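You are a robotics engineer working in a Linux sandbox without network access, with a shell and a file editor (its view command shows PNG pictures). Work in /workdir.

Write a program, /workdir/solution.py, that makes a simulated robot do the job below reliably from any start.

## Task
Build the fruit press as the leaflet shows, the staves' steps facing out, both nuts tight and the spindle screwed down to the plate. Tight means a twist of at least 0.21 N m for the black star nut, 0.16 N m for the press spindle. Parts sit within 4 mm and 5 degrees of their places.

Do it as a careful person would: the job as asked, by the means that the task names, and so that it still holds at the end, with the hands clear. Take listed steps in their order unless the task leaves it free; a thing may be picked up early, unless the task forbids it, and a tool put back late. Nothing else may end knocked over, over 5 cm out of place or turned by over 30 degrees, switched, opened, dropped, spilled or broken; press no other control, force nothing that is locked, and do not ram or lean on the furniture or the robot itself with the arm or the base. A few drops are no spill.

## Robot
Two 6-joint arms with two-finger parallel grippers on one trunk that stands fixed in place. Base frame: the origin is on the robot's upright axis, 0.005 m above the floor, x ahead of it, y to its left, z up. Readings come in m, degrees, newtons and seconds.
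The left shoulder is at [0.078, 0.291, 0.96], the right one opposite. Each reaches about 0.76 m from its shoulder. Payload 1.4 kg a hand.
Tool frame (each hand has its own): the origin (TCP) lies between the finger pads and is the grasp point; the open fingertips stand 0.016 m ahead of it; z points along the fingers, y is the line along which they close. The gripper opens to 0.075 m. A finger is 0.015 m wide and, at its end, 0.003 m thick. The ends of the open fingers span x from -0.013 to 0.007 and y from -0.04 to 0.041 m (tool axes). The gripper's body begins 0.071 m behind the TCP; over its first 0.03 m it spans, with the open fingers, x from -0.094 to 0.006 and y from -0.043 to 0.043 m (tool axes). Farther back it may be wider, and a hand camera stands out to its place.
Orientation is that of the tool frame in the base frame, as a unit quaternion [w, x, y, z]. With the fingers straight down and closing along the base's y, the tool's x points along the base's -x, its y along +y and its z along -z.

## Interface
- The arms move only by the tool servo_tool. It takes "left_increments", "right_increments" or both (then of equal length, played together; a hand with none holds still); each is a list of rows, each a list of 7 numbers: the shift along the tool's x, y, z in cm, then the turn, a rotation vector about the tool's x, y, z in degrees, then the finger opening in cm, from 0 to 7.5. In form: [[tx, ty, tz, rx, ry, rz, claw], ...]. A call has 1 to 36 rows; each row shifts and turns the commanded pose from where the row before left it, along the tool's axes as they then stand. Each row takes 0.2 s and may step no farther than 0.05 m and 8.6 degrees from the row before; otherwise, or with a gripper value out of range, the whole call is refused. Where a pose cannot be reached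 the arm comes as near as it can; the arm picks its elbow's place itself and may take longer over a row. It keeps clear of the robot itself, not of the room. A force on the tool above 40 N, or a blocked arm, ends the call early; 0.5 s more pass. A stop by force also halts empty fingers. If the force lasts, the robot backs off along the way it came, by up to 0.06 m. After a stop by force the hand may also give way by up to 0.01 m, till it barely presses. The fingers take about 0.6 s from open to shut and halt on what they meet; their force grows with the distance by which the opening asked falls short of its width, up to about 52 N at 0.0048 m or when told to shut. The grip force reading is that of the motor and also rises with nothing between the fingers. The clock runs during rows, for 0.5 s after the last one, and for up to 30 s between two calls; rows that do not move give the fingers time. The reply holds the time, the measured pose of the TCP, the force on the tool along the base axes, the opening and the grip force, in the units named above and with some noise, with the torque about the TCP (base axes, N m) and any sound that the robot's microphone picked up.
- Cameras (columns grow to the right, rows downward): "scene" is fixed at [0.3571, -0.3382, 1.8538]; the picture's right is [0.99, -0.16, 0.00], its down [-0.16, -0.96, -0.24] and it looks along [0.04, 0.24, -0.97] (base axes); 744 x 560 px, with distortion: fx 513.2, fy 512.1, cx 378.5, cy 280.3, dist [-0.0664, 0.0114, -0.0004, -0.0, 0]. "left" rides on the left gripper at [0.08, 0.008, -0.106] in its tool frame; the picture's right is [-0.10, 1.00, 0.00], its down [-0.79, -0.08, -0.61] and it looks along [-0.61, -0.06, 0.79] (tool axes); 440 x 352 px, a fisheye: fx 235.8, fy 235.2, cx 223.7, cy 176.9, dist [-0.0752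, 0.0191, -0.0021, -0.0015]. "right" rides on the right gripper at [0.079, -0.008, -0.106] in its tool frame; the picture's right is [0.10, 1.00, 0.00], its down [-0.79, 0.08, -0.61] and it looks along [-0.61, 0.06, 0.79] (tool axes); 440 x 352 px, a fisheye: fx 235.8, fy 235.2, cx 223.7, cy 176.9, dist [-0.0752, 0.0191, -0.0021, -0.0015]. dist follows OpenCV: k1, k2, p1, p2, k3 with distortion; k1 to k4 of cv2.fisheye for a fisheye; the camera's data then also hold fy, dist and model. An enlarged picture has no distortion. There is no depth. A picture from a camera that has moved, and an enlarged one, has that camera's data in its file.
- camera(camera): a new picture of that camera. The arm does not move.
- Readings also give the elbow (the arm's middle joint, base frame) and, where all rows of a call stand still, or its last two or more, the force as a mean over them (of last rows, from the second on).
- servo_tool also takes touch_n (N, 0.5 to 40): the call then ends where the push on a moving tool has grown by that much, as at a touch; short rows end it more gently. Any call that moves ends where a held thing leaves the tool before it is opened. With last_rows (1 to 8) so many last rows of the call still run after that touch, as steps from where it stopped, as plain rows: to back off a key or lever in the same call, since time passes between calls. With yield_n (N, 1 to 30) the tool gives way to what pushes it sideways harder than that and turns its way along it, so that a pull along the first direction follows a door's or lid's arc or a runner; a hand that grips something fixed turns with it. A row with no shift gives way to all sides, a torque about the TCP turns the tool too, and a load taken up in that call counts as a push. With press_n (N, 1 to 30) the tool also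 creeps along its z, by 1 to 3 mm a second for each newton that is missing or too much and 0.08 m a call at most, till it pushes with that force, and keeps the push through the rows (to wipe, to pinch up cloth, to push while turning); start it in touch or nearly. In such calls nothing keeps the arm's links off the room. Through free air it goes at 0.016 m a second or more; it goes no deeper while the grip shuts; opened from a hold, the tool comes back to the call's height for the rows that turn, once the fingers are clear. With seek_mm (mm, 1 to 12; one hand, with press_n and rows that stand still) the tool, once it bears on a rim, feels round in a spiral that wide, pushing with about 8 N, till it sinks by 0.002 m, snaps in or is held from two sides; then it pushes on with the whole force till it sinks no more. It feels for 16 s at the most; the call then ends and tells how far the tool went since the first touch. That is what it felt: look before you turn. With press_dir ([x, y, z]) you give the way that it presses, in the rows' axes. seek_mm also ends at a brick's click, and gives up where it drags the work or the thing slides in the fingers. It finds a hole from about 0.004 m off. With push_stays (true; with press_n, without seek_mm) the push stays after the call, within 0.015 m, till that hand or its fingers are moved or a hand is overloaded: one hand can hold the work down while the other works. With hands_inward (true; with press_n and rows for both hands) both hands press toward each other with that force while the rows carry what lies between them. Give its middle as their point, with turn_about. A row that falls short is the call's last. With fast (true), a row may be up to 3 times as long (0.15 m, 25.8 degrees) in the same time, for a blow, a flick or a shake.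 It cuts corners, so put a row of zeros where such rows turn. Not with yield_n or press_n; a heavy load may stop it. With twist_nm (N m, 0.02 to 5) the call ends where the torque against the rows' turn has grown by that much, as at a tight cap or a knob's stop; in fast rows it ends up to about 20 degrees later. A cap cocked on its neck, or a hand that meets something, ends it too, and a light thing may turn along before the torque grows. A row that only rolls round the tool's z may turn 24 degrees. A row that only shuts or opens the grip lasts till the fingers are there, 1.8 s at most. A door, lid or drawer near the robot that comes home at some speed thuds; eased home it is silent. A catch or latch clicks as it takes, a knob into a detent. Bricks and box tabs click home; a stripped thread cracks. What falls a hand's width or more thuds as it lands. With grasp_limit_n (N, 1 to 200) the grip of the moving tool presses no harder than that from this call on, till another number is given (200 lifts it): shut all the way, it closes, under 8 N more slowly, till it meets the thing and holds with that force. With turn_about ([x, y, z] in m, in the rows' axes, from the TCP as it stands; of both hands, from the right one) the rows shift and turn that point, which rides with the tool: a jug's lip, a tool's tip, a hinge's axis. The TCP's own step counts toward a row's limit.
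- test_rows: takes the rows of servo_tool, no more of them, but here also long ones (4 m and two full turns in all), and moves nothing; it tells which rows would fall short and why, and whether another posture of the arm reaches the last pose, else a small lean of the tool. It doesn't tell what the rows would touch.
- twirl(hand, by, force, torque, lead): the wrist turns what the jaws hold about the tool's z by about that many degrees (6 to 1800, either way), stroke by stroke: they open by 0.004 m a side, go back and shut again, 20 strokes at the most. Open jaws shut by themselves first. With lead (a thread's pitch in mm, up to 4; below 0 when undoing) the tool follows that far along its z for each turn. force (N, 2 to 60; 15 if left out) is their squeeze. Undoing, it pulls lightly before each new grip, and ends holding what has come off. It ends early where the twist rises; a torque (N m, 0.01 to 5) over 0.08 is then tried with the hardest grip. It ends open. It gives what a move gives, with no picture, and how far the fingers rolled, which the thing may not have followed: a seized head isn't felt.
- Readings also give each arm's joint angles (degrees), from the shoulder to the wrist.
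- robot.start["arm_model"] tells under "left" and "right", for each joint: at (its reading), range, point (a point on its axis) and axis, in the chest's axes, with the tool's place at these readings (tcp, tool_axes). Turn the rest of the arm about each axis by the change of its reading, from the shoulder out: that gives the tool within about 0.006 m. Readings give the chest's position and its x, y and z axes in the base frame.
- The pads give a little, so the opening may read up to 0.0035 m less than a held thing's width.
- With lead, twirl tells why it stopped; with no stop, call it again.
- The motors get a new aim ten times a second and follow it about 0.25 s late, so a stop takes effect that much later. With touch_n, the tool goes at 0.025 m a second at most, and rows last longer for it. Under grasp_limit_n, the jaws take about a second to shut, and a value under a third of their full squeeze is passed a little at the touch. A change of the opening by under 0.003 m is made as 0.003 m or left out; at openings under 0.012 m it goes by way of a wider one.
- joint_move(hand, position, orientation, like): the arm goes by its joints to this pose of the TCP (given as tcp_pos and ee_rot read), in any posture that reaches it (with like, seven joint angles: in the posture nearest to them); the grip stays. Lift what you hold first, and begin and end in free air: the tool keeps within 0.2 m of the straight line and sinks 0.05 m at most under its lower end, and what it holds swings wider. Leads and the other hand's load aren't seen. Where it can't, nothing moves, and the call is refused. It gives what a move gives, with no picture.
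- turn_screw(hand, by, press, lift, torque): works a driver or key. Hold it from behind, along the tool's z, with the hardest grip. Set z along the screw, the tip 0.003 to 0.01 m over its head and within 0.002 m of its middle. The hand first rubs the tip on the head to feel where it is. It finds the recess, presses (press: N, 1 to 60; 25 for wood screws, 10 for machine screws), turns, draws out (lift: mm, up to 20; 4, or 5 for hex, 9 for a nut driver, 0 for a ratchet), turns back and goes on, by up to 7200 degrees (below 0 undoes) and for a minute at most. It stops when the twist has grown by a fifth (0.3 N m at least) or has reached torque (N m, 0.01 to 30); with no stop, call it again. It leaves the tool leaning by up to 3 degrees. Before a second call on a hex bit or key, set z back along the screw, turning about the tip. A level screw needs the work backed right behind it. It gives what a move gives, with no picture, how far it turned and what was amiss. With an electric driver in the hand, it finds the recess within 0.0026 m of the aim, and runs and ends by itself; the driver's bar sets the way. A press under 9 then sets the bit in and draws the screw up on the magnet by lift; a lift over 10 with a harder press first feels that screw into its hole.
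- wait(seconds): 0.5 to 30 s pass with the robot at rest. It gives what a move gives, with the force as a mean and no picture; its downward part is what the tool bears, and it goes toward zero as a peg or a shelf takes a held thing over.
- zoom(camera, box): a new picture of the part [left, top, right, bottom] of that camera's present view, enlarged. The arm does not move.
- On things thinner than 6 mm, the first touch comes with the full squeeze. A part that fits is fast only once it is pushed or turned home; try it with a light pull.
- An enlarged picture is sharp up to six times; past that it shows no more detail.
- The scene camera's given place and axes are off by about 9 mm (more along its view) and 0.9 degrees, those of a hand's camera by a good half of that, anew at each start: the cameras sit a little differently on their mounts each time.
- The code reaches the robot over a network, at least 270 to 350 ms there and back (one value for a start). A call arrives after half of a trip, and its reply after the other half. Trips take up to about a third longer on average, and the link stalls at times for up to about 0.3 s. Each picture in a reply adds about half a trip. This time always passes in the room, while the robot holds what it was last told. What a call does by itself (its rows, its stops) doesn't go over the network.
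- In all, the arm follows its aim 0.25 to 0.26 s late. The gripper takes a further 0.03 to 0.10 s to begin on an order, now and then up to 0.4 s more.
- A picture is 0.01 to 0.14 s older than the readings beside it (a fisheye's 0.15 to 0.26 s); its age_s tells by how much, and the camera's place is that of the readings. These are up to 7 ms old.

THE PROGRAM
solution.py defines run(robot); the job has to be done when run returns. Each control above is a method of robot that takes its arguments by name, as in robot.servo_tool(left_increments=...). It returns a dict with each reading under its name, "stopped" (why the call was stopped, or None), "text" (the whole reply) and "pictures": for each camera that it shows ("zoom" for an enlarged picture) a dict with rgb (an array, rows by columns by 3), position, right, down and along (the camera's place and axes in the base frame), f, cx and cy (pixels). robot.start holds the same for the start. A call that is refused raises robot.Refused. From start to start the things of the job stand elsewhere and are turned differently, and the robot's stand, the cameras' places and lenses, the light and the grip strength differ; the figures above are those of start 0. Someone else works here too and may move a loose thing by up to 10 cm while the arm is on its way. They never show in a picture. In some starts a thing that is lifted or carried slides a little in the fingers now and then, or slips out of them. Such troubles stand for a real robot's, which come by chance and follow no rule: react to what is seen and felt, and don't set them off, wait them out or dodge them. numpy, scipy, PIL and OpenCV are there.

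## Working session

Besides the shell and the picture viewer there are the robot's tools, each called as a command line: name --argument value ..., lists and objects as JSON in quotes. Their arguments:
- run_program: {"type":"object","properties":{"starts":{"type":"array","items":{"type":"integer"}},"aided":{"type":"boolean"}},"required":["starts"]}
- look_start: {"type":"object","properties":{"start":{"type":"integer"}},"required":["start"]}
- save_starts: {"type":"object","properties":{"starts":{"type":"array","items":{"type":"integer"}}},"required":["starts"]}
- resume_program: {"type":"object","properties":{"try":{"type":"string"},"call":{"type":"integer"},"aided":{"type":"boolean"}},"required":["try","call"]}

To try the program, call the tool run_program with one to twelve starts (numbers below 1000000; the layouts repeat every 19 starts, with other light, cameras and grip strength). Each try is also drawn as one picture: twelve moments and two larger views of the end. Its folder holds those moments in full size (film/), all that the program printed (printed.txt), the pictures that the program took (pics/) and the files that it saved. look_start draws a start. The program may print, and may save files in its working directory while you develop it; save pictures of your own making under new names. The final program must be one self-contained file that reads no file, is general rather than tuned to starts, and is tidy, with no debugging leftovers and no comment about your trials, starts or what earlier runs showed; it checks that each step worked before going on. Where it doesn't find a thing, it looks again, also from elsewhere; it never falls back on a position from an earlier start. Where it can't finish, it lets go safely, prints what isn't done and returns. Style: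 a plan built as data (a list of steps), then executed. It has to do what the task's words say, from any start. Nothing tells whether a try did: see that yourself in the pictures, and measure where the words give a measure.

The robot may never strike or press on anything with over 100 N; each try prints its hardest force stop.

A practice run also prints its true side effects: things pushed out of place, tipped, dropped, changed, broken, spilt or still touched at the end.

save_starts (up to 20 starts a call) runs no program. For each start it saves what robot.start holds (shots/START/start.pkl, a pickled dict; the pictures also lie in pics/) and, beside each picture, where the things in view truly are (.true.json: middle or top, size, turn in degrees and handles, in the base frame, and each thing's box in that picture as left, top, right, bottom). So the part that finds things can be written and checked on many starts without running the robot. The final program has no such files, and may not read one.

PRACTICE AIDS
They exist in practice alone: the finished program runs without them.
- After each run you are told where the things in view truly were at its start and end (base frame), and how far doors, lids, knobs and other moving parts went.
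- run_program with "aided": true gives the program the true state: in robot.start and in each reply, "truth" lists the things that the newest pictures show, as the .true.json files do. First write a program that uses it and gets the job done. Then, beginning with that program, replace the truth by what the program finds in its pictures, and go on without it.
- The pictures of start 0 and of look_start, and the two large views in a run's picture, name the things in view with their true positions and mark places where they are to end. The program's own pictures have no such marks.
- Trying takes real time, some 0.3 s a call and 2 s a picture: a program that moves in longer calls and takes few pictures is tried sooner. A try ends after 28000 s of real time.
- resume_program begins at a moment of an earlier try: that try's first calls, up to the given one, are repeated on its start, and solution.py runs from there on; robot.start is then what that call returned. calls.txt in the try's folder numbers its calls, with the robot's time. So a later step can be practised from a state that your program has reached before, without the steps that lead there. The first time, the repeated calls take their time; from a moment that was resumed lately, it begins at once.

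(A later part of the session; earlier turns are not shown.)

```bash
cd /workdir && cat src/g_find.py src/h_world.py
```

```text
# ---------------------------------------------------------------- finding things by their colours

CELL, CORNER, CELLS, BORDER = 0.004, np.array([0.0, -0.9]), (300, 450), 80


class Evidence:
    """What the colours in some views say of each place over the table, leaving out what known things explain."""

    def __init__(self, views, height):
        self.views, self.height, self.levels, self.looks = views, height, {}, []
        for view in views:
            looks = [likeness(view.colour, material) for material in range(len(LOOKS))]
            grey = np.clip(view.colour[..., 0] * 70 + 180, 0, 255).astype(np.uint8)
            ground = cv2.medianBlur(grey, 2 * int(0.012 * view.f / norm(view.camera.T[:3, 3] - view.on_level(view.size / 2, height))) + 3)
            looks[STEEL] = np.minimum(cv2.blur(cv2.absdiff(grey, ground), (3, 3)) / np.float32(10), 1) * (1 - np.maximum(looks[WOOD], looks[RED]))
            looks[BLACK] = looks[GREY] = np.maximum(looks[BLACK], looks[GREY])
            self.looks.append(looks)
        self.open = [np.ones(view.size[::-1], np.float32) for view in views]
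        for view in views:
            self.explain(view.blockers, [view])

    def explain(self, bodies, views):
        self.levels = {}
        for view, looks, unexplained in zip(self.views, self.looks, self.open):
            for body in (body for body in bodies if view in views and view.shows(body)):
                local = apply(inv(view.camera.T) @ body.T, body.mesh.points)
                corners = np.clip(view.pixels(local), -2e4, 2e4).astype(np.int32)[body.mesh.faces]
                ahead = local[body.mesh.faces, 2].min(1) > 0.005
                brush = np.ones((2 * int(0.002 * view.f / max(local[:, 2].mean(), 0.15)) + 3,) * 2, np.uint8)
                for material in np.unique(body.mesh.material):
                    mask = np.zeros(unexplained.shape, np.uint8)
                    for triangle in corners[ahead & (body.mesh.material == material)]:
                        cv2.fillConvexPoly(mask, triangle, 1)
                    fits = 1 if material in (STEEL, WHITE) else cv2.dilate(looks[material], brush)
                    unexplained *= 1 - cv2.dilate(mask, brush) * fits

    def level(self, material, z):
        """For each cell, from -1 to 1, how much the place at height `z` over the table looks like a material."""
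        key = material, round(z / 0.006)
        if key not in self.levels:
            total = np.zeros((*CELLS, 2), np.float32)
            cells = np.array([[0, CELL, CORNER[0]], [CELL, 0, CORNER[1]], [0, 0, self.height + key[1] * 0.006], [0, 0, 1]])
            for view, looks, unexplained in zip(self.views, self.looks, self.open):
                lens = np.array([[view.f, 0, view.middle[0], 0], [0, view.f, view.middle[1], 0], [0, 0, 1, 0]])
                total += cv2.warpPerspective(cv2.merge([(2 * looks[material] - 1) * unexplained, unexplained]),
                                             lens @ inv(view.camera.T) @ cells, CELLS[::-1], flags=cv2.WARP_INVERSE_MAP | cv2.INTER_LINEAR)
            self.levels[key] = np.pad(total[..., 0] / (total[..., 1] + 0.7), BORDER)
        return self.levels[key]

    def votes(self, kind, T):
        """The places that should, and those just beside them that should not, look like a thing in a pose."""
        points, normals, materials = kind.samples
        own = apply(T, points)
        beside = own + 0.011 * unit((normals @ T[:3, :3].T + 0.1 * (own - own.mean(0))) * (1, 1, 0))
        outside = kind.distance(apply(inv(T), beside)) > 0.006
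        for places, wanted, weight in ((own, materials, 1.0), (beside[outside], materials[outside], -0.4)):
            for place, material in zip(places, wanted):
                yield *np.round(place[:2] / CELL).astype(int) + BORDER, self.level(material, place[2]), weight / len(places)

    def score(self, kind, T):
        return float(sum(level[i, j] * weight for i, j, level, weight in self.votes(kind, shifted(T, -np.r_[CORNER, self.height]))))

    def candidates(self, kind, rests, count, table, yaws=None):
        """The likeliest poses of a kind of thing on the table, each with its score."""
        step = min(0.012 / kind.mesh.radius, 20 * DEG)
        options = [yawed(yaw) @ rest for rest in rests for yaw in (
            np.arange(0, 2 * np.pi / (kind.turns if rest[2, 2] > 0.99 else 1), step) if yaws is None else yaws)]
        best, choice = np.full(CELLS, -np.inf, np.float32), np.zeros(CELLS, int)
        for number, T in enumerate(options):
            score = np.zeros(CELLS, np.float32)
            for i, j, level, weight in self.votes(kind, T):
                cv2.scaleAdd(level[i:i + CELLS[0], j:j + CELLS[1]], weight, score, score)
            choice[score > best] = number
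            best = np.maximum(best, score)
        peaks = np.argwhere((best == ndimage.maximum_filter(best, 7)) & (best != 0))
        places = np.c_[CORNER + CELL * peaks, np.full(len(peaks), self.height)]
        order = np.argsort(-best[tuple(peaks.T)])
        order = order[(np.abs(apply(inv(table), places[order])[:, :2]) < (0.38, 0.66)).all(1)]
        return [(best[tuple(peaks[k])], shifted(options[choice[tuple(peaks[k])]], places[k])) for k in order[:count]]

    def table(self):
        """The pose of the table's top: the rectangle of its size that holds the most green."""
        green = cv2.resize(np.maximum(self.level(TABLE, 0), -0.05), None, fx=0.5, fy=0.5, interpolation=cv2.INTER_AREA)
        size = tuple(int(side / (2 * CELL)) for side in np.ptp(BENCH.mesh.points, axis=0)[1::-1])
        options = []
        for yaw in range(-70, 71):
            M = cv2.getRotationMatrix2D((green.shape[1] / 2, green.shape[0] / 2), -yaw, 1)
            sums = cv2.blur(cv2.warpAffine(green, M, green.shape[::-1]), size, borderType=cv2.BORDER_CONSTANT)
            _, score, _, place = cv2.minMaxLoc(sums)
            cell = (cv2.invertAffineTransform(M) @ (*place, 1))[::-1] * 2 - BORDER
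            options.append((score, yaw, (*(CORNER + CELL * cell), self.height)))
        _, yaw, place = max(options)
        return yawed(yaw * DEG, place)


# ---------------------------------------------------------------- what is known of the room

STOCK = [(RACK, 1), (BAR, 1), (PLATE, 1), (HOLDER, 1), (BLACK_HOOP, 1), (STAVE, 8), (CUP, 1), (STEEL_HOOP, 1),
         (SPINDLE, 1), (NUT, 2)]


class World:
    """The arms, cameras and things, with one joint belief about where they all are."""

    def __init__(self, robot):
        self.robot, self.belief = robot, Belief()
        self.arms = [Arm(robot, hand, self.belief) for hand in HANDS]
        self.eye = Eye(robot, "scene", Frame(camera_pose(robot.start["pictures"]["scene"])))
        self.belief.loosen(self.eye.frame, (7, 7, 14), 0.7)
        self.level = Frame(pose(0.74 * Z))
        self.things = [Thing(TRUNK, pose(), None)]
        self.table = self.base = self.leaflet = None
        self.parking = {arm: self.parking_posture(arm) for arm in self.arms}

    def parking_posture(self, arm):
        """A folded posture, turned outward till the arm hides little from the scene camera."""
        postures = np.array([(yaw * np.sign(arm.root.T[1, 3]), -22, 100, 70, 0, 0) for yaw in (60, 80, 100, 115, 130)]) * DEG
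        spots, lens = grid(np.linspace(0.25, 0.8, 8), np.linspace(-0.65, 0.55, 14), [0.75]), self.eye.frame.T[:3, 3]
        lines = (spots + np.linspace(0, 1, 25)[:, None, None] * (lens - spots)).reshape(-1, 3)
        hidden = [(cdist(lines, balls) < BALL_RADIUS).any(1).sum() for balls in arm.balls(arm.chain(postures), WIDE_OPEN)]
        return postures[np.argmin(hidden + 3 * np.arange(len(postures)))]

    def loose(self, kind):
        return [thing for thing in self.things if thing.kind is kind and thing.parent is self.level]

    def other(self, arm):
        return self.arms[arm is self.arms[0]]

    def obstacles(self, arm):
        return [thing for thing in self.things if thing is not arm.held]

    def move(self, arm, q, alone=False):
        """Bring an arm to a posture, parking the other one first if it is in the way."""
        other = self.other(arm)
        way = route(arm, q, [*self.obstacles(arm), Shadow(other)])
        if not alone and norm(other.q - self.parking[other]) > 0.1 and (way is None or clearance(arm, q, [Shadow(other, 0.04)]) < 0.01):
            self.move(other, self.parking[other], alone=True)
            way = route(arm, q, [*self.obstacles(arm), Shadow(other)])
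        if way is None:
            raise Blocked(f"the {arm.hand} arm finds no free way")
        arm.travel(way)

    def move_any(self, options, alone=False):
        """Make the first of some moves (arm, posture) for which there is a way; gives its arm, or None."""
        for arm, q in itertools.islice(options, 8):
            with contextlib.suppress(Blocked):
                self.move(arm, q, alone)
                return arm
        return None

    def park(self):
        for arm in sorted(self.arms, key=lambda arm: -arm.tool.T[2, 3]):
            if norm(arm.q - self.parking[arm]) > 0.1:
                self.move(arm, self.parking[arm])

    def pictures(self, eyes, points, margin=0.012):
        views = [view for view in (eye.at(points, margin) for eye in eyes) if view]
        for view in views:
            view.blockers = [body for arm in self.arms for body in arm.bodies]
        return views

    def frozen(self, views):
        """Make views independent of the arms' further moves."""
        blockers = [Frame(inv(self.level.T) @ body.T, self.level, body.mesh) for arm in self.arms for body in arm.bodies]
        for view in views:
            view.camera, view.blockers = Frame(inv(self.level.T) @ view.camera.T, self.level), blockers
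        return views

    def look(self, eyes, bodies, reach=0.006, tries=1, regions=None):
        """Take pictures of some things and update the belief; gives how well the worst of them agrees."""
        regions = regions or [np.vstack([body.skin() for body in bodies])]
        views = [view for points in regions for view in self.pictures(eyes, points, 0.006 + reach)]
        return best_fit(self.belief, views, bodies, self.things, reach, tries)

    def hidden(self, target, place, blockers):
        """The share of the lines of sight to the surroundings of a point that are cut off."""
        ends = target + 0.015 * np.array([X, Y, -X, -Y, Z, 3 * Z])[:, None]
        lines = ends + np.linspace(0.045, max(norm(place - target) - 0.06, 0.05), 30)[:, None] * unit(place - ends)
        return (room(lines, blockers, enough=0.005) < 0.002).mean()

    def peer(self, target, arms, distance, avoid=()):
        """Bring the camera of the handiest arm to where it looks down on a point, away from earlier viewpoints."""
        options = []
        for arm in arms:
            for q, place in zip(*viewpoints(arm, target, self.obstacles(arm), distance * np.array([1, 1.3, 1.7]), (-40, 0, 40))):
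                way = unit(place - target)
                again = sum(np.exp(-norm(way - unit(old - target)) ** 2 / 0.3) for old in avoid)
                options.append((awkwardness(q) + 4 * norm(place - target) + 0.2 * norm(q - arm.q) + 3 * again - 3 * way[2], arm, q, place))
        options.sort(key=lambda option: option[0])
        return self.move_any((arm, q) for _, arm, q, place in options if self.hidden(target + 0.04 * Z, place, self.things) < 0.5)

    def watch(self, arm, target):
        """Have the other hand's camera see where an arm works from the side; gives the cameras to use."""
        other, own = self.other(arm), unit(arm.eye.frame.T[:3, 3] - target)
        blockers = [*self.obstacles(arm), Shadow(arm, 0)]

        def cost(place):
            return 3 * (unit(place - target) @ own) ** 4 + 4 * norm(place - target)

        q, places = viewpoints(other, target, [*self.things, Shadow(arm, 0.06)], (0.24, 0.3, 0.38, 0.48, 0.6), (-40, 0, 40))
        costs = np.array([cost(place) for place in places]) + 0.5 * awkwardness(q) + 0.05 * norm(q - other.q, axis=1)
        options = sorted((costs[k] + 3 * self.hidden(target, places[k], blockers), k) for k in np.argsort(costs)[:120])
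        here = other.eye.frame.T[:3, 3]
        staying = cost(here) + 3 * self.hidden(target, here, blockers) - 0.5
        if not other.eye.faces(target) or clearance(other, other.q, [Shadow(arm, 0.04)]) < 0.01:
            staying = np.inf
        self.move_any(((other, q[k]) for total, k in options if total < staying), alone=True)
        LOG("  watch", staying, options[:1], norm(other.eye.frame.T[:3, 3] - target), unit(other.eye.frame.T[:3, 3] - target) @ own)  # DEV
        return [arm.eye, other.eye, self.eye]

    def work_area(self, round_point=None, radius=0.24):
        points = apply(self.table.T, grid(np.linspace(-0.36, 0.15, 18), np.linspace(-0.64, 0.64, 44), [0.0, 0.09]))
        return points if round_point is None else points[norm((points - round_point)[:, :2], axis=1) < radius]

    def find_base(self):
        for arm in self.arms:
            arm.travel([raised(arm, arm.q, 0.1), self.parking[arm]])
        evidence = Evidence([self.eye.zoom((0, 0), self.eye.size)], self.level.T[2, 3])
        table, before, best = evidence.table(), self.belief.save(), (0, None)
        self.base = Thing(BASE, shifted(self.level.T, 1.8 * MM * Z), self.level)
        guesses = [guess for start in range(0, 360, 90)
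                   for guess in evidence.candidates(BASE, [UPRIGHT], 2, table, (start + np.arange(0, 90, 7.5)) * DEG)]
        for _, T in sorted(guesses, key=lambda guess: -guess[0]):
            self.level.local = T
            self.belief.reset(self.level, (15, 15, 12), (0, 0, 5))
            before = self.belief.save()
            quality = self.look([self.eye], [self.base], 0.025, 2)
            best = max(best, (quality, self.belief.save()), key=lambda option: option[0])
            self.belief.restore(before)
            if quality > GOOD_FIT:
                break
        if best[0] < POOR_FIT:
            raise Trouble("the press's base is nowhere to be seen")
        self.belief.restore(best[1])
        self.table = Thing(BENCH, shifted(table, (self.level.T - table)[2, 3] * Z), self.level)
        self.things += [self.base, self.table]
        views = self.frozen(evidence.views)
        yaws = bearing(table[:3, 0]) + np.arange(-130, -49, 5) * DEG
        guesses = [shifted(T, (self.level.T - T)[2, 3] * Z) for _, T in evidence.candidates(LEAFLET, [UPRIGHT], 3, table, yaws)]
        self.leaflet = max((self.try_pose(LEAFLET, T, views, 0.04) for T in guesses), key=lambda option: option[0].quality)[1]
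        self.things.append(self.leaflet)

    def try_pose(self, kind, T, views, reach, tilt=0.0):
        """Fit a supposed thing to frozen views, leaving the belief alone."""
        thing, belief = Thing(kind, T, self.level), Belief()
        turn = min(reach / kind.mesh.radius / DEG, 25)
        belief.loosen(thing, (reach / MM, reach / MM, tilt), (tilt, tilt, turn), pose(thing.centre()))
        for view in views:
            belief.loosen(view.camera, 0, 0.05 / norm(view.camera.T[:3, 3] - T[:3, 3]))
        return fit(belief, views, [thing], self.things, reach, 160)[thing], thing

    def missing(self, kind):
        return dict(STOCK)[kind] - sum(thing.kind is kind for thing in self.things)

    def seats(self, kind):
        """The poses in which a kind of part can stand in its rack or holder."""
        return [thing.T @ seat for thing in self.things for seat in SEATS.get((kind, thing.kind), ())]

    def fit_table(self, views):
        self.things.remove(self.table)
        self.table.local = self.try_pose(BENCH, self.table.T, views, 0.03)[1].local
        self.things.append(self.table)

    def clear_views(self, views, thing, most=6):
        """The views that show a supposed thing best, from different sides."""
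        skin, options, chosen = thing.skin(), [], []
        for view in views:
            uv = view.project(skin)
            if view.inside(uv).mean() > 0.5:
                others = [body for body in (*self.things, *view.blockers) if body is not self.table and view.overlap(body, thing)]
                depth = apply(inv(view.camera.T), skin)[:, 2]
                shown = (view.inside(uv) & (Rendering(view, others).cast(uv)[1] > depth)).mean()
                options.append([shown * np.sqrt(min(view.f / depth.mean(), 2000)), unit(view.camera.T[:3, 3] - skin[0]), view])
        while options and len(chosen) < most:
            options.sort(key=lambda option: option[0])
            _, way, view = options.pop()
            chosen.append(view)
            for option in options:
                option[0] *= 1 - 0.8 * np.exp(-norm(option[1] - way) ** 2 / 0.1)
        return chosen

    def recognise(self, kind, T, views, evidence):
        """Fit a supposed thing; gives its merit, from edges and colours, and the thing."""
        views = self.clear_views(views, Thing(kind, T, None))
        tilt = 0 if T[2, 2] > 0.99 else 6
        options = [self.try_pose(kind, T, views, 0.007, tilt)]
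        for turn in (45, 90, 135) if kind is STAVE and not tilt else ():
            if max(result.quality for result, _ in options) < GOOD_FIT:
                options.append(self.try_pose(kind, T @ yawed(turn * DEG), views, 0.007))
        T = max(options, key=lambda option: option[0].quality)[1].T
        options = [self.try_pose(kind, T @ look_alike, views, 0.003, tilt) for look_alike in kind.look_alikes]
        result, thing = max(options, key=lambda option: option[0].quality)
        colour = evidence.score(kind, thing.T)
        LOG("   cand", kind.name, T[:3, 3], round(T[2, 2], 1), colour, *result)  # DEV
        return (result.count > 25) * min(result.quality, (result.quality + colour) * 0.62), thing

    def take_stock(self, views, least=0.55):
        """Add the missing things that frozen views show."""
        evidence = Evidence(views, self.level.T[2, 3])
        evidence.explain([thing for thing in self.things if thing is not self.table], views)
        for fallen, (kind, _) in itertools.product((False, True), STOCK):
            while self.missing(kind):
                rests = kind.rests[1:] if fallen and kind.rests[1:] else [UPRIGHT]
                guesses = evidence.candidates(kind, rests, self.missing(kind) + 1 + fallen, self.table.T)
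                guesses += [(evidence.score(kind, T), T) for T in self.seats(kind)]
                options, found = [], []
                for score, T in sorted(guesses, key=lambda guess: -guess[0]):
                    if score > 0.1:
                        options.append(self.recognise(kind, T, views, evidence))
                for merit, thing in sorted(options, key=lambda option: -option[0]):
                    solid = [other for other in self.things if other.kind not in (BENCH, LEAFLET) and (kind, other.kind) not in SEATS]
                    if merit > least and self.missing(kind) and room(np.vstack([thing.skin(), thing.centre()]), solid) > -0.003:
                        found.append(thing)
                        self.things.append(thing)
                        self.belief.reset(thing, (1.5, 1.5, 0.3), (0, 0, 3), pose(thing.centre()))
                if not found:
                    break
                evidence.explain(found, views)

    def calibrate(self, arm):
        """Learn where a hand's camera sits and how far the joints' readings are off; gives views of the table."""
        for opening, reach in ((WIDE_OPEN, 0.014), (0.025, 0.004), (WIDE_OPEN, 0.003)):
            arm.grip(opening)
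            tips = np.vstack([apply(finger.T, finger.mesh.points[:16]) for finger in arm.fingers])
            best_fit(self.belief, [arm.eye.at(tips, 0.015)], arm.fingers, [arm.tool], reach, 3 if reach > 0.01 else 1)
        target, seen, views = apply(self.base.T, (0, -0.01, 0.07)), [], []
        for attempt in range(10):
            q, place = viewpoints(arm, target, [*self.things, Shadow(self.other(arm), 0.04)], (0.33, 0.42, 0.52), (-50, 0, 50) if seen else (0,))
            high = arm.balls(arm.chain(q), WIDE_OPEN)[..., 2].min(1) > self.base.T[2, 3] + (0.24 if len(seen) > 2 else 0.28)
            q, place = q[high], place[high]
            fresh = cdist(q * [1.5, 1, 1, 1.5, 1.5, 0.6], np.array(seen) * [1.5, 1, 1, 1.5, 1.5, 0.6]).min(1) if seen else -np.abs(q[:, 4:]).sum(1)
            self.move_any((arm, posture) for posture in q[np.argsort(awkwardness(q) + 2 * norm(place - target, axis=1) - fresh)])
            seen.append(arm.q)
            reach = np.clip(2 * self.belief.doubt(self.base, arm.eye.frame), 0.006, 0.05)
            quality = self.look([arm.eye], [self.base], reach, 8)
            LOG("  cal", arm.hand, arm.q / DEG, reach / MM, quality, arm.offsets() / DEG)  # DEV
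            if attempt > 2 and quality > POOR_FIT:
                views.append(self.frozen(arm.eye.tiles(self.work_area(target, 0.36))))
            if len(views) == 3:
                return sum(views, [])
        raise Trouble(f"the {arm.hand} hand's camera does not recognise the base")

    def survey(self):
        self.find_base()
        views = []
        for arm in self.arms:
            views += self.calibrate(arm)
            side = np.sign((inv(self.table.T) @ arm.root.T)[1, 3] - (inv(self.table.T) @ self.other(arm).root.T)[1, 3])
            for aside in (0.2, 0.38):
                target = apply(self.table.T, (-0.2, (inv(self.table.T) @ self.base.T)[1, 3] + aside * side, 0.03))
                if self.peer(target, [arm], 0.34):
                    views += self.frozen(arm.eye.tiles(self.work_area(target)))
            self.park()
        self.look([self.eye], [self.base])
        views += self.frozen(self.eye.tiles(self.work_area()))
        CHECKPOINT(self, "survey", views)  # DEV
        self.fit_table(views)
        self.take_stock(views)
```

```bash
cd /workdir && cat src/i_skills.py src/j_screw.py src/z_main.py dev/harness.py dev/runner_all.py lg
```

```text
# ---------------------------------------------------------------- handling the parts

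def holding(arm, T):
    """The tool's pose when what it holds has the pose T."""
    return T @ inv(arm.held.local)


def roomiest_opening(world, arm, thing, T, width):
    """How far to open the fingers round a thing so that they stay clear of both it and its neighbours."""
    others = [other for other in world.things if other not in (thing, world.table)]
    q = arm.solve(np.array([T, shifted(T, 0.02 * Z)]))
    gaps = np.minimum(np.array([12, 9, 7, 5, 3, 1.8]) * MM, (WIDE_OPEN - width) / 2)
    return width + 2 * max(gaps, key=lambda gap: min(gap, clearance(arm, q, others, width + 2 * gap).min() + 0.001) + gap / 5)


def flat_axes(T):
    """Level axes, the second of which is the line along which the fingers close."""
    closing = unit(T[:3, 1] * (1, 1, 0))
    return np.array([np.cross(closing, Z), closing, Z]).T


def take_hold(world, arm, thing, grasp, width, squeeze):
    """Shut the fingers on a thing, which then rides with the tool."""
    arm.grip(0, squeeze)
    LOG("  gripped", thing.kind.name, width / MM, arm.width / MM)  # DEV
    if not width - 0.0045 < arm.width < width + 0.003 or arm.width < 0.0004:
        arm.grip(width + 0.016)
        raise Trouble(f"the fingers did not close properly on the {thing.kind.name}")
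    off = twist(inv(arm.tool.T) @ thing.T @ grasp) * (1, 0, 1, 0, 1, 0)
    thing.parent, thing.local, arm.held = arm.tool, pose(off[:3], off[3:]) @ inv(grasp), thing
    world.belief.reset(thing, (1.5, 0.4, 1.5), (0.7, 3, 0.7), arm.tool.T)


def pick_up(world, carry):
    thing, arm, kind = carry.thing, carry.arm, carry.thing.kind
    grasp, width = kind.grasps[carry.grasp], kind.widths[carry.grasp]
    arm.grip(roomiest_opening(world, arm, thing, thing.T @ grasp, width))
    world.move(arm, arm.solve(shifted(thing.T @ grasp, 0.04 * Z)))
    world.belief.loosen(thing, (2, 2, 0), (0, 0, 5), pose(thing.centre()))
    if world.look([arm.eye, world.eye], [thing], 0.007, 3) < POOR_FIT:
        raise Trouble(f"the {kind.name} is not where it was")
    COMPARE(world, [thing])  # DEV
    axes, gap = flat_axes(thing.T @ grasp), (arm.opening - width) / 2 / MM
    arm.settle(shifted(thing.T @ grasp, 0.03 * Z), tolerance((3, gap / 3, 8), 2, axes))
    arm.glide(shifted(thing.T @ grasp, 0.002 * Z))
    world.look([arm.eye], [thing], 0.004)
    arm.settle(thing.T @ grasp, tolerance((2, 1.3, 1.6), 2, axes))
    take_hold(world, arm, thing, grasp, width, kind.squeeze)
    arm.glide(shifted(arm.tool.T, 0.04 * Z))
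    inspect(world, arm, [arm.eye, world.eye], [thing], 0.008)
    COMPARE(world, [thing])  # DEV
    LOG("  in hand", twist(thing.local @ grasp) / np.repeat([MM, DEG], 3))  # DEV


def may_have_slid(world, arm, share=1.0):
    world.belief.loosen(arm.held, share * np.array([1.5, 0.1, 1.5]), share * np.array([0.3, 3, 0.3]), arm.tool.T)


def inspect(world, arm, eyes, bodies, reach, share=1.0, regions=None):
    """See how the held thing sits in the fingers, allowing for ever larger slides."""
    before, best = world.belief.save(), (0, None)
    for share, reach, tries in ((share, reach, 2), (6, 0.018, 8)):
        may_have_slid(world, arm, share)
        best = max(best, (world.look(eyes, bodies, reach, tries, regions), world.belief.save()), key=lambda option: option[0])
        world.belief.restore(before)
        if best[0] > GOOD_FIT - 0.05:
            break
    if best[0] < POOR_FIT:
        raise Trouble(f"the {arm.held.kind.name} does not sit in the fingers")
    world.belief.restore(best[1])


def let_go(world, arm, T, parent):
    """Open the fingers, taking the held thing to be at T from now on, and lift the hand off it."""
    thing = arm.held
    opening = roomiest_opening(world, arm, thing, arm.tool.T, arm.width + 0.001)
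    thing.put(T, parent)
    arm.held = None
    arm.relax()
    arm.grip(opening)
    world.belief.reset(thing, (1.5, 1.5, 0.3), (0, 0, 3), pose(thing.centre()))
    arm.glide(shifted(arm.tool.T, 0.04 * Z))


def put_down(world, arm, T):
    world.move(arm, arm.solve(holding(arm, shifted(T, 0.04 * Z))))
    thing = arm.held
    inspect(world, arm, [arm.eye, world.eye], [thing], 0.008)
    arm.glide(holding(arm, shifted(T, 0.01 * Z)))
    arm.settle(holding(arm, shifted(T, 0.008 * Z)), tolerance(4, (1, 1, 3)), thing.local[:3, 3])
    arm.glide(shifted(arm.tool.T, (T[2, 3] - thing.T[2, 3] - 0.007) * Z), 0.003, learn=False)
    let_go(world, arm, shifted(T, (thing.T - T)[:3, 3] * (1, 1, 0)), world.level)
    if world.look([arm.eye, world.eye], [thing], 0.006, 2) < POOR_FIT:
        raise Trouble(f"the {thing.kind.name} did not stay where it was put")
    COMPARE(world, [thing])  # DEV


def fetch(world, kind, places, shifts, bias=0.0):
    """Get a part in hand so that it can be brought to one of some places on the press; gives the arm and the place."""
    moves = [pose(world.base.T[:3, :3] @ shift) for shift in shifts]
    for _ in range(6):
        carry = plan_carry(world, world.loose(kind), world.base.T @ places, moves, bias)
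        if carry is None:
            raise Trouble(f"no hand can bring the {kind.name} to its place")
        pick_up(world, carry)
        if carry.goal is not None:
            return carry.arm, places[carry.goal]
        put_down(world, carry.arm, carry.to)
    raise Trouble(f"the {kind.name} does not come to hand")


class Fitting:
    """A held part on its way into its place on the press, watched by all cameras."""

    def __init__(self, world, arm, place, shift):
        self.world, self.arm, self.thing, self.place = world, arm, arm.held, place
        world.move(arm, arm.solve(self.tool_at(shift)))
        self.eyes = world.watch(arm, self.thing.T[:3, 3] - 0.02 * Z)
        world.belief.loosen(world.base, (0.3, 0.3, 0), (0, 0, 0.1))
        self.look(0.008)

    def tool_at(self, shift):
        return holding(self.arm, self.world.base.T @ shifted(self.place, shift))

    def off(self):
        return twist(inv(self.world.base.T @ self.place) @ self.thing.T)

    def look(self, reach, slide=1.0):
        thing, world = self.thing, self.world
        near = np.vstack([thing.kind.skin * (1.1, 1.1, 0.9), thing.kind.skin - 0.025 * Z, 0.045 * np.array([X, Y, -X, -Y])])
        regions = [near[near[:, 0] * side > 0.03] for side in (-1, 1)] if thing.kind is BAR else [near]
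        regions = [apply(thing.T, points) for points in regions]
        if self.arm.held:
            inspect(world, self.arm, self.eyes, [thing, world.base], reach, slide, regions)
        elif world.look(self.eyes, [thing, world.base], reach, 3, regions) < POOR_FIT:
            raise Trouble(f"the {thing.kind.name} is not where it should be")
        LOG("  seen", self.off() / np.repeat([MM, DEG], 3), world.belief.doubt(thing, world.base) / MM)  # DEV
        COMPARE(world, [thing])  # DEV

    def line_up(self, height, mm, degrees):
        """Hold the part just over a height, so that a dip of the shoulder alone brings it there in line."""
        arm = self.arm
        arm.glide(self.tool_at((height + 0.008) * Z))
        for attempt in range(4):
            foot = self.thing.local[:3, 3]
            way, lift = arm.swing(foot)
            weight = tolerance((mm, mm, 2.5), degrees, np.array([X, Y, way]).T)
            over = arm.chain(arm.toward(self.tool_at(height * Z)) + 0.005 * lift)[6] @ inv(arm.chain(arm.q)[6]) @ arm.tool.T
            if attempt and norm(weight @ arm.miss(over, foot)) < 1.5:
                break
            arm.settle(over, weight, foot)
            self.look(0.003, 0.1)

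    def dip(self, height):
        """Lower the part to a height with the shoulder alone, which keeps it from wandering."""
        for extra in (0.002, 0.006):
            if self.off()[2] > height + 0.002:
                lift = self.arm.swing(self.thing.local[:3, 3])[1]
                self.arm.follow(self.arm.q - np.linspace(0.002, self.off()[2] - height + extra, 7)[:, None] * lift, learn=False)
                LOG("  dipped", self.off() / np.repeat([MM, DEG], 3))  # DEV

    def work_down(self, height):
        """Lower the part to a height, circling a little where it catches; gives whether it got there."""
        caught = 0
        while caught < 4:
            before = self.off()[2]
            self.arm.glide(self.tool_at(max(before - 0.02, height - 0.006 - 0.002 * caught) * Z), 0.003, False, 0.0018 * caught)
            LOG("  pushed", caught, self.off() / np.repeat([MM, DEG], 3))  # DEV
            self.look(0.006)
            if self.off()[2] < height + 0.0028:
                return True
            caught = caught + 1 if self.off()[2] > before - 0.005 else 0
        return False

    def lower(self, gates, degrees, end=0.0):
        """Bring the part down through some narrow gates, each a height and the play there (mm)."""
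        for _ in range(5):
            for height, mm in gates:
                self.line_up(height * MM, mm, degrees)
                self.dip(max((height - 7) * MM, end))
            if self.work_down(end):
                return
            self.arm.glide(self.tool_at((gates[0][0] + 15) * MM * Z), 0.004, False)
            self.look(0.008)
        raise Trouble(f"the {self.thing.kind.name} does not go into its place")

    def leave(self):
        """Let go of the part, and see that it stays in its place."""
        world, thing = self.world, self.thing
        let_go(world, self.arm, world.base.T @ self.place @ pose(self.off()[:3] * (1, 1, 0), self.off()[5] * Z), world.base)
        world.belief.reset(thing, 1, (1, 1, 2))
        self.look(0.005)


def insert(world, step, places, bias=0.0):
    over = (step.gates[0][0] + 25) * MM * Z
    fitting = Fitting(world, *fetch(world, step.kind, places, [over], bias), over)
    fitting.lower(step.gates, step.degrees)
    fitting.leave()


def insert_stave(world, step, places):
    costs = filling_costs(world, STAVE, world.base.T @ places, LIFT)
    insert(world, step, places, costs - costs.min())


def slide_in(world, step, places):
    """Set the part down before its place and push it in."""
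    before, over = -0.024 * Y, 0.04 * Z - 0.024 * Y
    fitting = Fitting(world, *fetch(world, step.kind, places, [before, over]), over)
    arm = fitting.arm
    arm.glide(fitting.tool_at(before + 0.006 * Z))
    arm.settle(fitting.tool_at(before + 0.003 * Z), tolerance(2, 2), fitting.thing.local[:3, 3])
    for push in (0.002, 0.004, 0.006, 0.008):
        arm.glide(fitting.tool_at(push * (Y - Z)), 0.003, learn=False)
        fitting.look(0.005)
        if norm(fitting.off()[:3]) < 0.0028:
            break
    fitting.leave()


class Screwing(Fitting):
    """A nut or the spindle on its thread. The hand can't stand over it, so it leans and swings round it like a spanner."""

    def upright(self, height, yaw):
        return self.world.base.T @ self.place @ yawed(yaw, np.multiply.outer(height, Z))

    def usable(self, arm, tools):
        """The cost of each of some poses of the tool round the part."""
        q = arm.solve(tools)
        others = [thing for thing in self.world.things if thing is not self.thing]
        return np.where(clearance(arm, q, others, self.thing.kind.widths[0] + 0.016) > 0.001, awkwardness(q), np.inf)

    def best_swing(self):
        """The arm, the grasp and the range of yaws that give the longest strokes."""
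        yaws, options = np.arange(0, 540, 5) * DEG, []
        for arm, grasp in itertools.product(self.world.arms, self.thing.kind.grasps[4:len(LEANS)]):
            cost = np.max([self.usable(arm, self.upright(height, yaws) @ grasp) for height in (0, self.off()[2] + 0.02)], 0)
            for count in (10, 19, 28):
                worst = np.lib.stride_tricks.sliding_window_view(cost, count).max(1)
                options.append((worst.min() + 25 / count, arm, grasp, yaws[worst.argmin() + np.array([0, count - 1])]))
        return min(options, key=lambda option: option[0])

    def stroke(self, angle, pitch, step=5 * DEG, press=0.0, **options):
        """Turn the tool about the thread; gives the torque with which it was held back at the end."""
        arm, axis = self.arm, self.upright(0, 0)
        yaws = np.linspace(0, angle, int(abs(angle) / step) + 2)
        yaws = np.r_[yaws[1] / 2, yaws[1:-1], angle - yaws[1] / 2, angle - yaws[1] / 5, angle]
        start = shifted(arm.tool.T, (axis - self.thing.T)[:3, 3] * (1, 1, 0))
        path = arm.toward(axis @ yawed(yaws, np.outer(yaws, Z) * pitch / (2 * np.pi)) @ inv(axis) @ start)
        extra = np.array([arm.strain(-press * Z, (0, 0, 0), q) for q in path])
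        arm.follow(path, False, extra, **options)
        return STIFFNESS * (path[-1] - arm.q) @ (path[-1] - path[-2]) / abs(yaws[-1] - yaws[-2])


# ---------------------------------------------------------------- the job

Step = namedtuple("Step", "what kind places skill gates degrees torque", defaults=((), 1.5, 0))


def turned(count, *place, first=0):
    """Poses at a place on the press (mm), evenly turned."""
    return yawed((first + np.arange(count) * 360 / count) * DEG, np.array(place) * MM)


POCKETS = turned(8, 0, 0, 0) @ pose(np.array([0, 58.5, 60]) * MM)
PLAN = [
    Step("the cup under the spout", CUP, turned(24, 0, -115, 14.2), slide_in),
    *[Step(f"stave {k + 1} in its pocket", STAVE, POCKETS, insert_stave, [(16, 0.7)]) for k in range(8)],
    Step("the black hoop round the staves' feet", BLACK_HOOP, turned(2, 0, 0, 76, first=90), insert, [(79, 2), (57, 0.9)]),
    Step("the steel hoop on the staves' steps", STEEL_HOOP, turned(2, 0, 0, 133, first=90), insert, [(22, 1.3)]),
    Step("the plate in the basket", PLATE, turned(24, 0, 0, 76), insert, [(79, 1.3)]),
    Step("the crossbar on the posts", BAR, turned(2, 0, 0, 178), insert, [(27, 0.7)], (1, 1, 0.4)),
]


def free_of(world, step):
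    taken = [thing.local[:3, 3] for thing in world.things if thing.kind is step.kind and thing.parent is world.base]
    return np.array([T for T in step.places if all(norm(place - T[:3, 3]) > 0.03 for place in taken)])
"""development runner: builds module `press` from src, logs, saves checkpoints"""
import sys,os,types,glob,pickle,time,traceback,shutil
for k in ('OMP_NUM_THREADS','OPENBLAS_NUM_THREADS'): os.environ[k]='1'
import numpy as np, cv2
cv2.setNumThreads(1)
np.set_printoptions(precision=2,suppress=True,linewidth=220)
S={'calls':0,'time':0,'out':None,'fits':0,'truth':None,'robot':None,'pics':True,'t0':time.time()}
def LOG(*a):
    print(f"[{S['calls']} {S['time']:.0f}]",*[round(float(x),3) if isinstance(x,float) else x for x in a],file=S['out'],flush=True)
def overlay(view,found=None,size=420,bodies=None):
    sc=size/max(view.size)
    im=cv2.resize(view.rgb[:,:,::-1],None,fx=sc,fy=sc,interpolation=cv2.INTER_CUBIC)
    if bodies is not None:
        R=P.Rendering(view,[b for b in dict.fromkeys([*bodies,*view.blockers]) if view.shows(b)]); found=[(P.Edges(R,b,4,500),0,0) for b in bodies if b in R.placed]
    for e,*_ in found:
        if e.view is not view or not len(e.points): continue
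        l,g,b=e.match(1.5); uv=(view.pixels(l)+.5)*sc-.5
        for p,w in zip(np.clip(uv,-9,9999),b): cv2.circle(im,(int(p[0]*16),int(p[1]*16)),10,(255,255,0) if w>.5 else (255,0,255),-1,cv2.LINE_AA,4)
    return im
def sheet(ims,cols,name):
    H=max(i.shape[0] for i in ims);W=max(i.shape[1] for i in ims);n=-(-len(ims)//cols)
    o=np.zeros((H*n,W*min(cols,len(ims)),3),np.uint8)
    for k,i in enumerate(ims): o[k//cols*H:k//cols*H+i.shape[0],k%cols*W:k%cols*W+i.shape[1]]=i
    cv2.imwrite(name,o)
def DEBUG_FIT(views,found):
    S['last']=views,found
    if S['pics'] and S['out'] and views and not hasattr(views[0],'old') and sys._getframe(2).f_code.co_name!='try_pose':
        S['fits']+=1; sheet([overlay(v,found) for v in views],4,f"o/{S['calls']:04d}_{S['fits']%1000:03d}.jpg")
def build(src='/workdir/src'):
    global P
    P=types.ModuleType('press'); sys.modules['press']=P
    P.__dict__.update(LOG=LOG,DEBUG_FIT=DEBUG_FIT,CHECKPOINT=checkpoint,COMPARE=compare)
    for f in sorted(glob.glob(src+'/[a-z]_*.py')): exec(compile(open(f).read(),f,'exec'),P.__dict__)
    P.View.__getstate__=lambda v:{**v.__dict__,'colour':None}
    def back(v,d): v.__dict__.update(d); v.colour=P.log_colours(v.rgb,v.gain)
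    P.View.__setstate__=back
    init=P.View.__init__
    def init2(v,picture,camera,gain): init(v,picture,camera,gain); v.gain=gain
    P.View.__init__=init2
    return P
def shared():
    d={'robot':S['robot'],'grip':P.GRIPPER_MESH}
    for k,v in P.__dict__.items():
        if isinstance(v,P.Kind): d[k]=v; d[k+'.mesh']=v.mesh
    for i,m in enumerate(P.FINGER_MESHES+P.LINK_MESHES[:4]): d[f'm{i}']=m
    return d
def dump(obj,name):
    ids={id(v):k for k,v in shared().items() if v is not None}
    class W(pickle.Pickler):
        def persistent_id(s,o): return ids.get(id(o))
    with open(name,'wb') as f: W(f).dump(obj)
def load(name):
    d=shared()
    class R(pickle.Unpickler):
        def persistent_load(s,k): return d[k]
    return R(open(name,'rb')).load()
def checkpoint(world,tag,extra=None):
    if S['out']: dump((world,extra,S['calls']),f"ck/{S['calls']:04d}_{S['time']:.1f}_{tag}.pkl"); LOG('CHECKPOINT',tag,'real',round(time.time()-S['t0']),'cpu',round(time.process_time()))
NAMES={'base':'press base','cup':'cup','stave':'stave','black hoop':'black hoop','steel hoop':'steel hoop','plate':'plate','crossbar':'crossbar','nut':'nut','spindle':'spindle'}
def compare(world,things,truth=None,log=LOG):
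    """belief against the truth, both taken relative to the base"""
    truth=truth or S['truth']
    if not truth: return
    b=[t for t in truth if 'press base' in t['name']]
    if b: S['base']=b[0]
    b=S['base']; W=world.base.T; yaw=P.bearing(W[:3,0])
    M=P.yawed(yaw,[*b['centre'][:2],b['foot_top_z'][0]])@P.pose([0,.0298,0])@P.inv(W); out=[]
    for th in things:
        c=[t for t in truth if NAMES.get(th.kind.name,'?') in t['name']]
        if not c: continue
        p=P.apply(M,th.centre()); t=min(c,key=lambda t:P.norm(p-t['centre']))
        e=(p-t['centre'])*1e3,P.wrap(P.bearing(th.T[:3,0])/P.DEG-t['yaw'],360/th.kind.turns)
        log('  truth',th.kind.name,e[0].round(1),'yaw',round(e[1],1),'tilt',round(np.degrees(np.arccos(min(th.T[2,2],1))),1),t['tilt'],'true z',round(1e3*(t['foot_top_z'][0]-b['foot_top_z'][0]))); out.append((th,t,*e))
    return out
class Spy:
    def __init__(s,robot): s._r=robot; s.start=robot.start; s.Refused=robot.Refused; S['truth']=robot.start.get('truth'); S['time']=robot.start.get('time_s',0)
    def __getattr__(s,name):
        def call(**k):
            try: r=getattr(s._r,name)(**k)
            except s.Refused as e: LOG('REFUSED',name,e); raise
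            S['calls']+=1; S['time']=r.get('time_s',S['time']); S['truth']=r.pop('truth',S['truth']); S['reply']=r
            if 'left_width' in r:
                extra=[l for l in r['text'].split('\n') if not l.startswith(('left','right','chest','time_s'))]
                if extra or r['stopped']: LOG('  !!',name,r['stopped'],extra)
            return r
        return call
def begin(robot,src='/workdir/src'):
    for d in ('o','ck'): os.makedirs(d,exist_ok=True)
    shutil.copytree(src,'src',dirs_exist_ok=True)
    S['out']=open('log.txt','w'); S['robot']=Spy(robot); return build(os.path.abspath('src')),S['robot']
def resume(name):
    world,extra,S['calls']=load(name); return world,extra
import sys;sys.path.append('/workdir/dev')
import harness as H, traceback
def run(robot):
    P,r=H.begin(robot)
    w=P.World(r)
    try:
        w.survey()
        for k,step in enumerate(P.PLAN):
            step.skill(w,step,P.free_of(w,step)); H.checkpoint(w,f'step{k}')
    except Exception as e:
        H.LOG(traceback.format_exc()); H.checkpoint(w,'crash'); print('CRASH',repr(e))
#!/bin/bash
# compact log: lg dir [extra exclusions] [from-pattern] [to-pattern]
grep -v "cand\|nudge${2:+\\|$2}" runs/$1/log.txt | sed -n "/${3:-.}/,/${4:-XXXX}/p" | sed 's/np.int64//g; s/np.float64//g; s/  */ /g; s/\[ /[/g; s/\(\.[0-9][0-9]\)[0-9]*/\1/g' | cut -c1-130 | awk '/\] fit /{f=$0; sub(/.*fit/,"",f); n++; next} {print $0 (n?" |" n "x" f:""); n=0}'
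```

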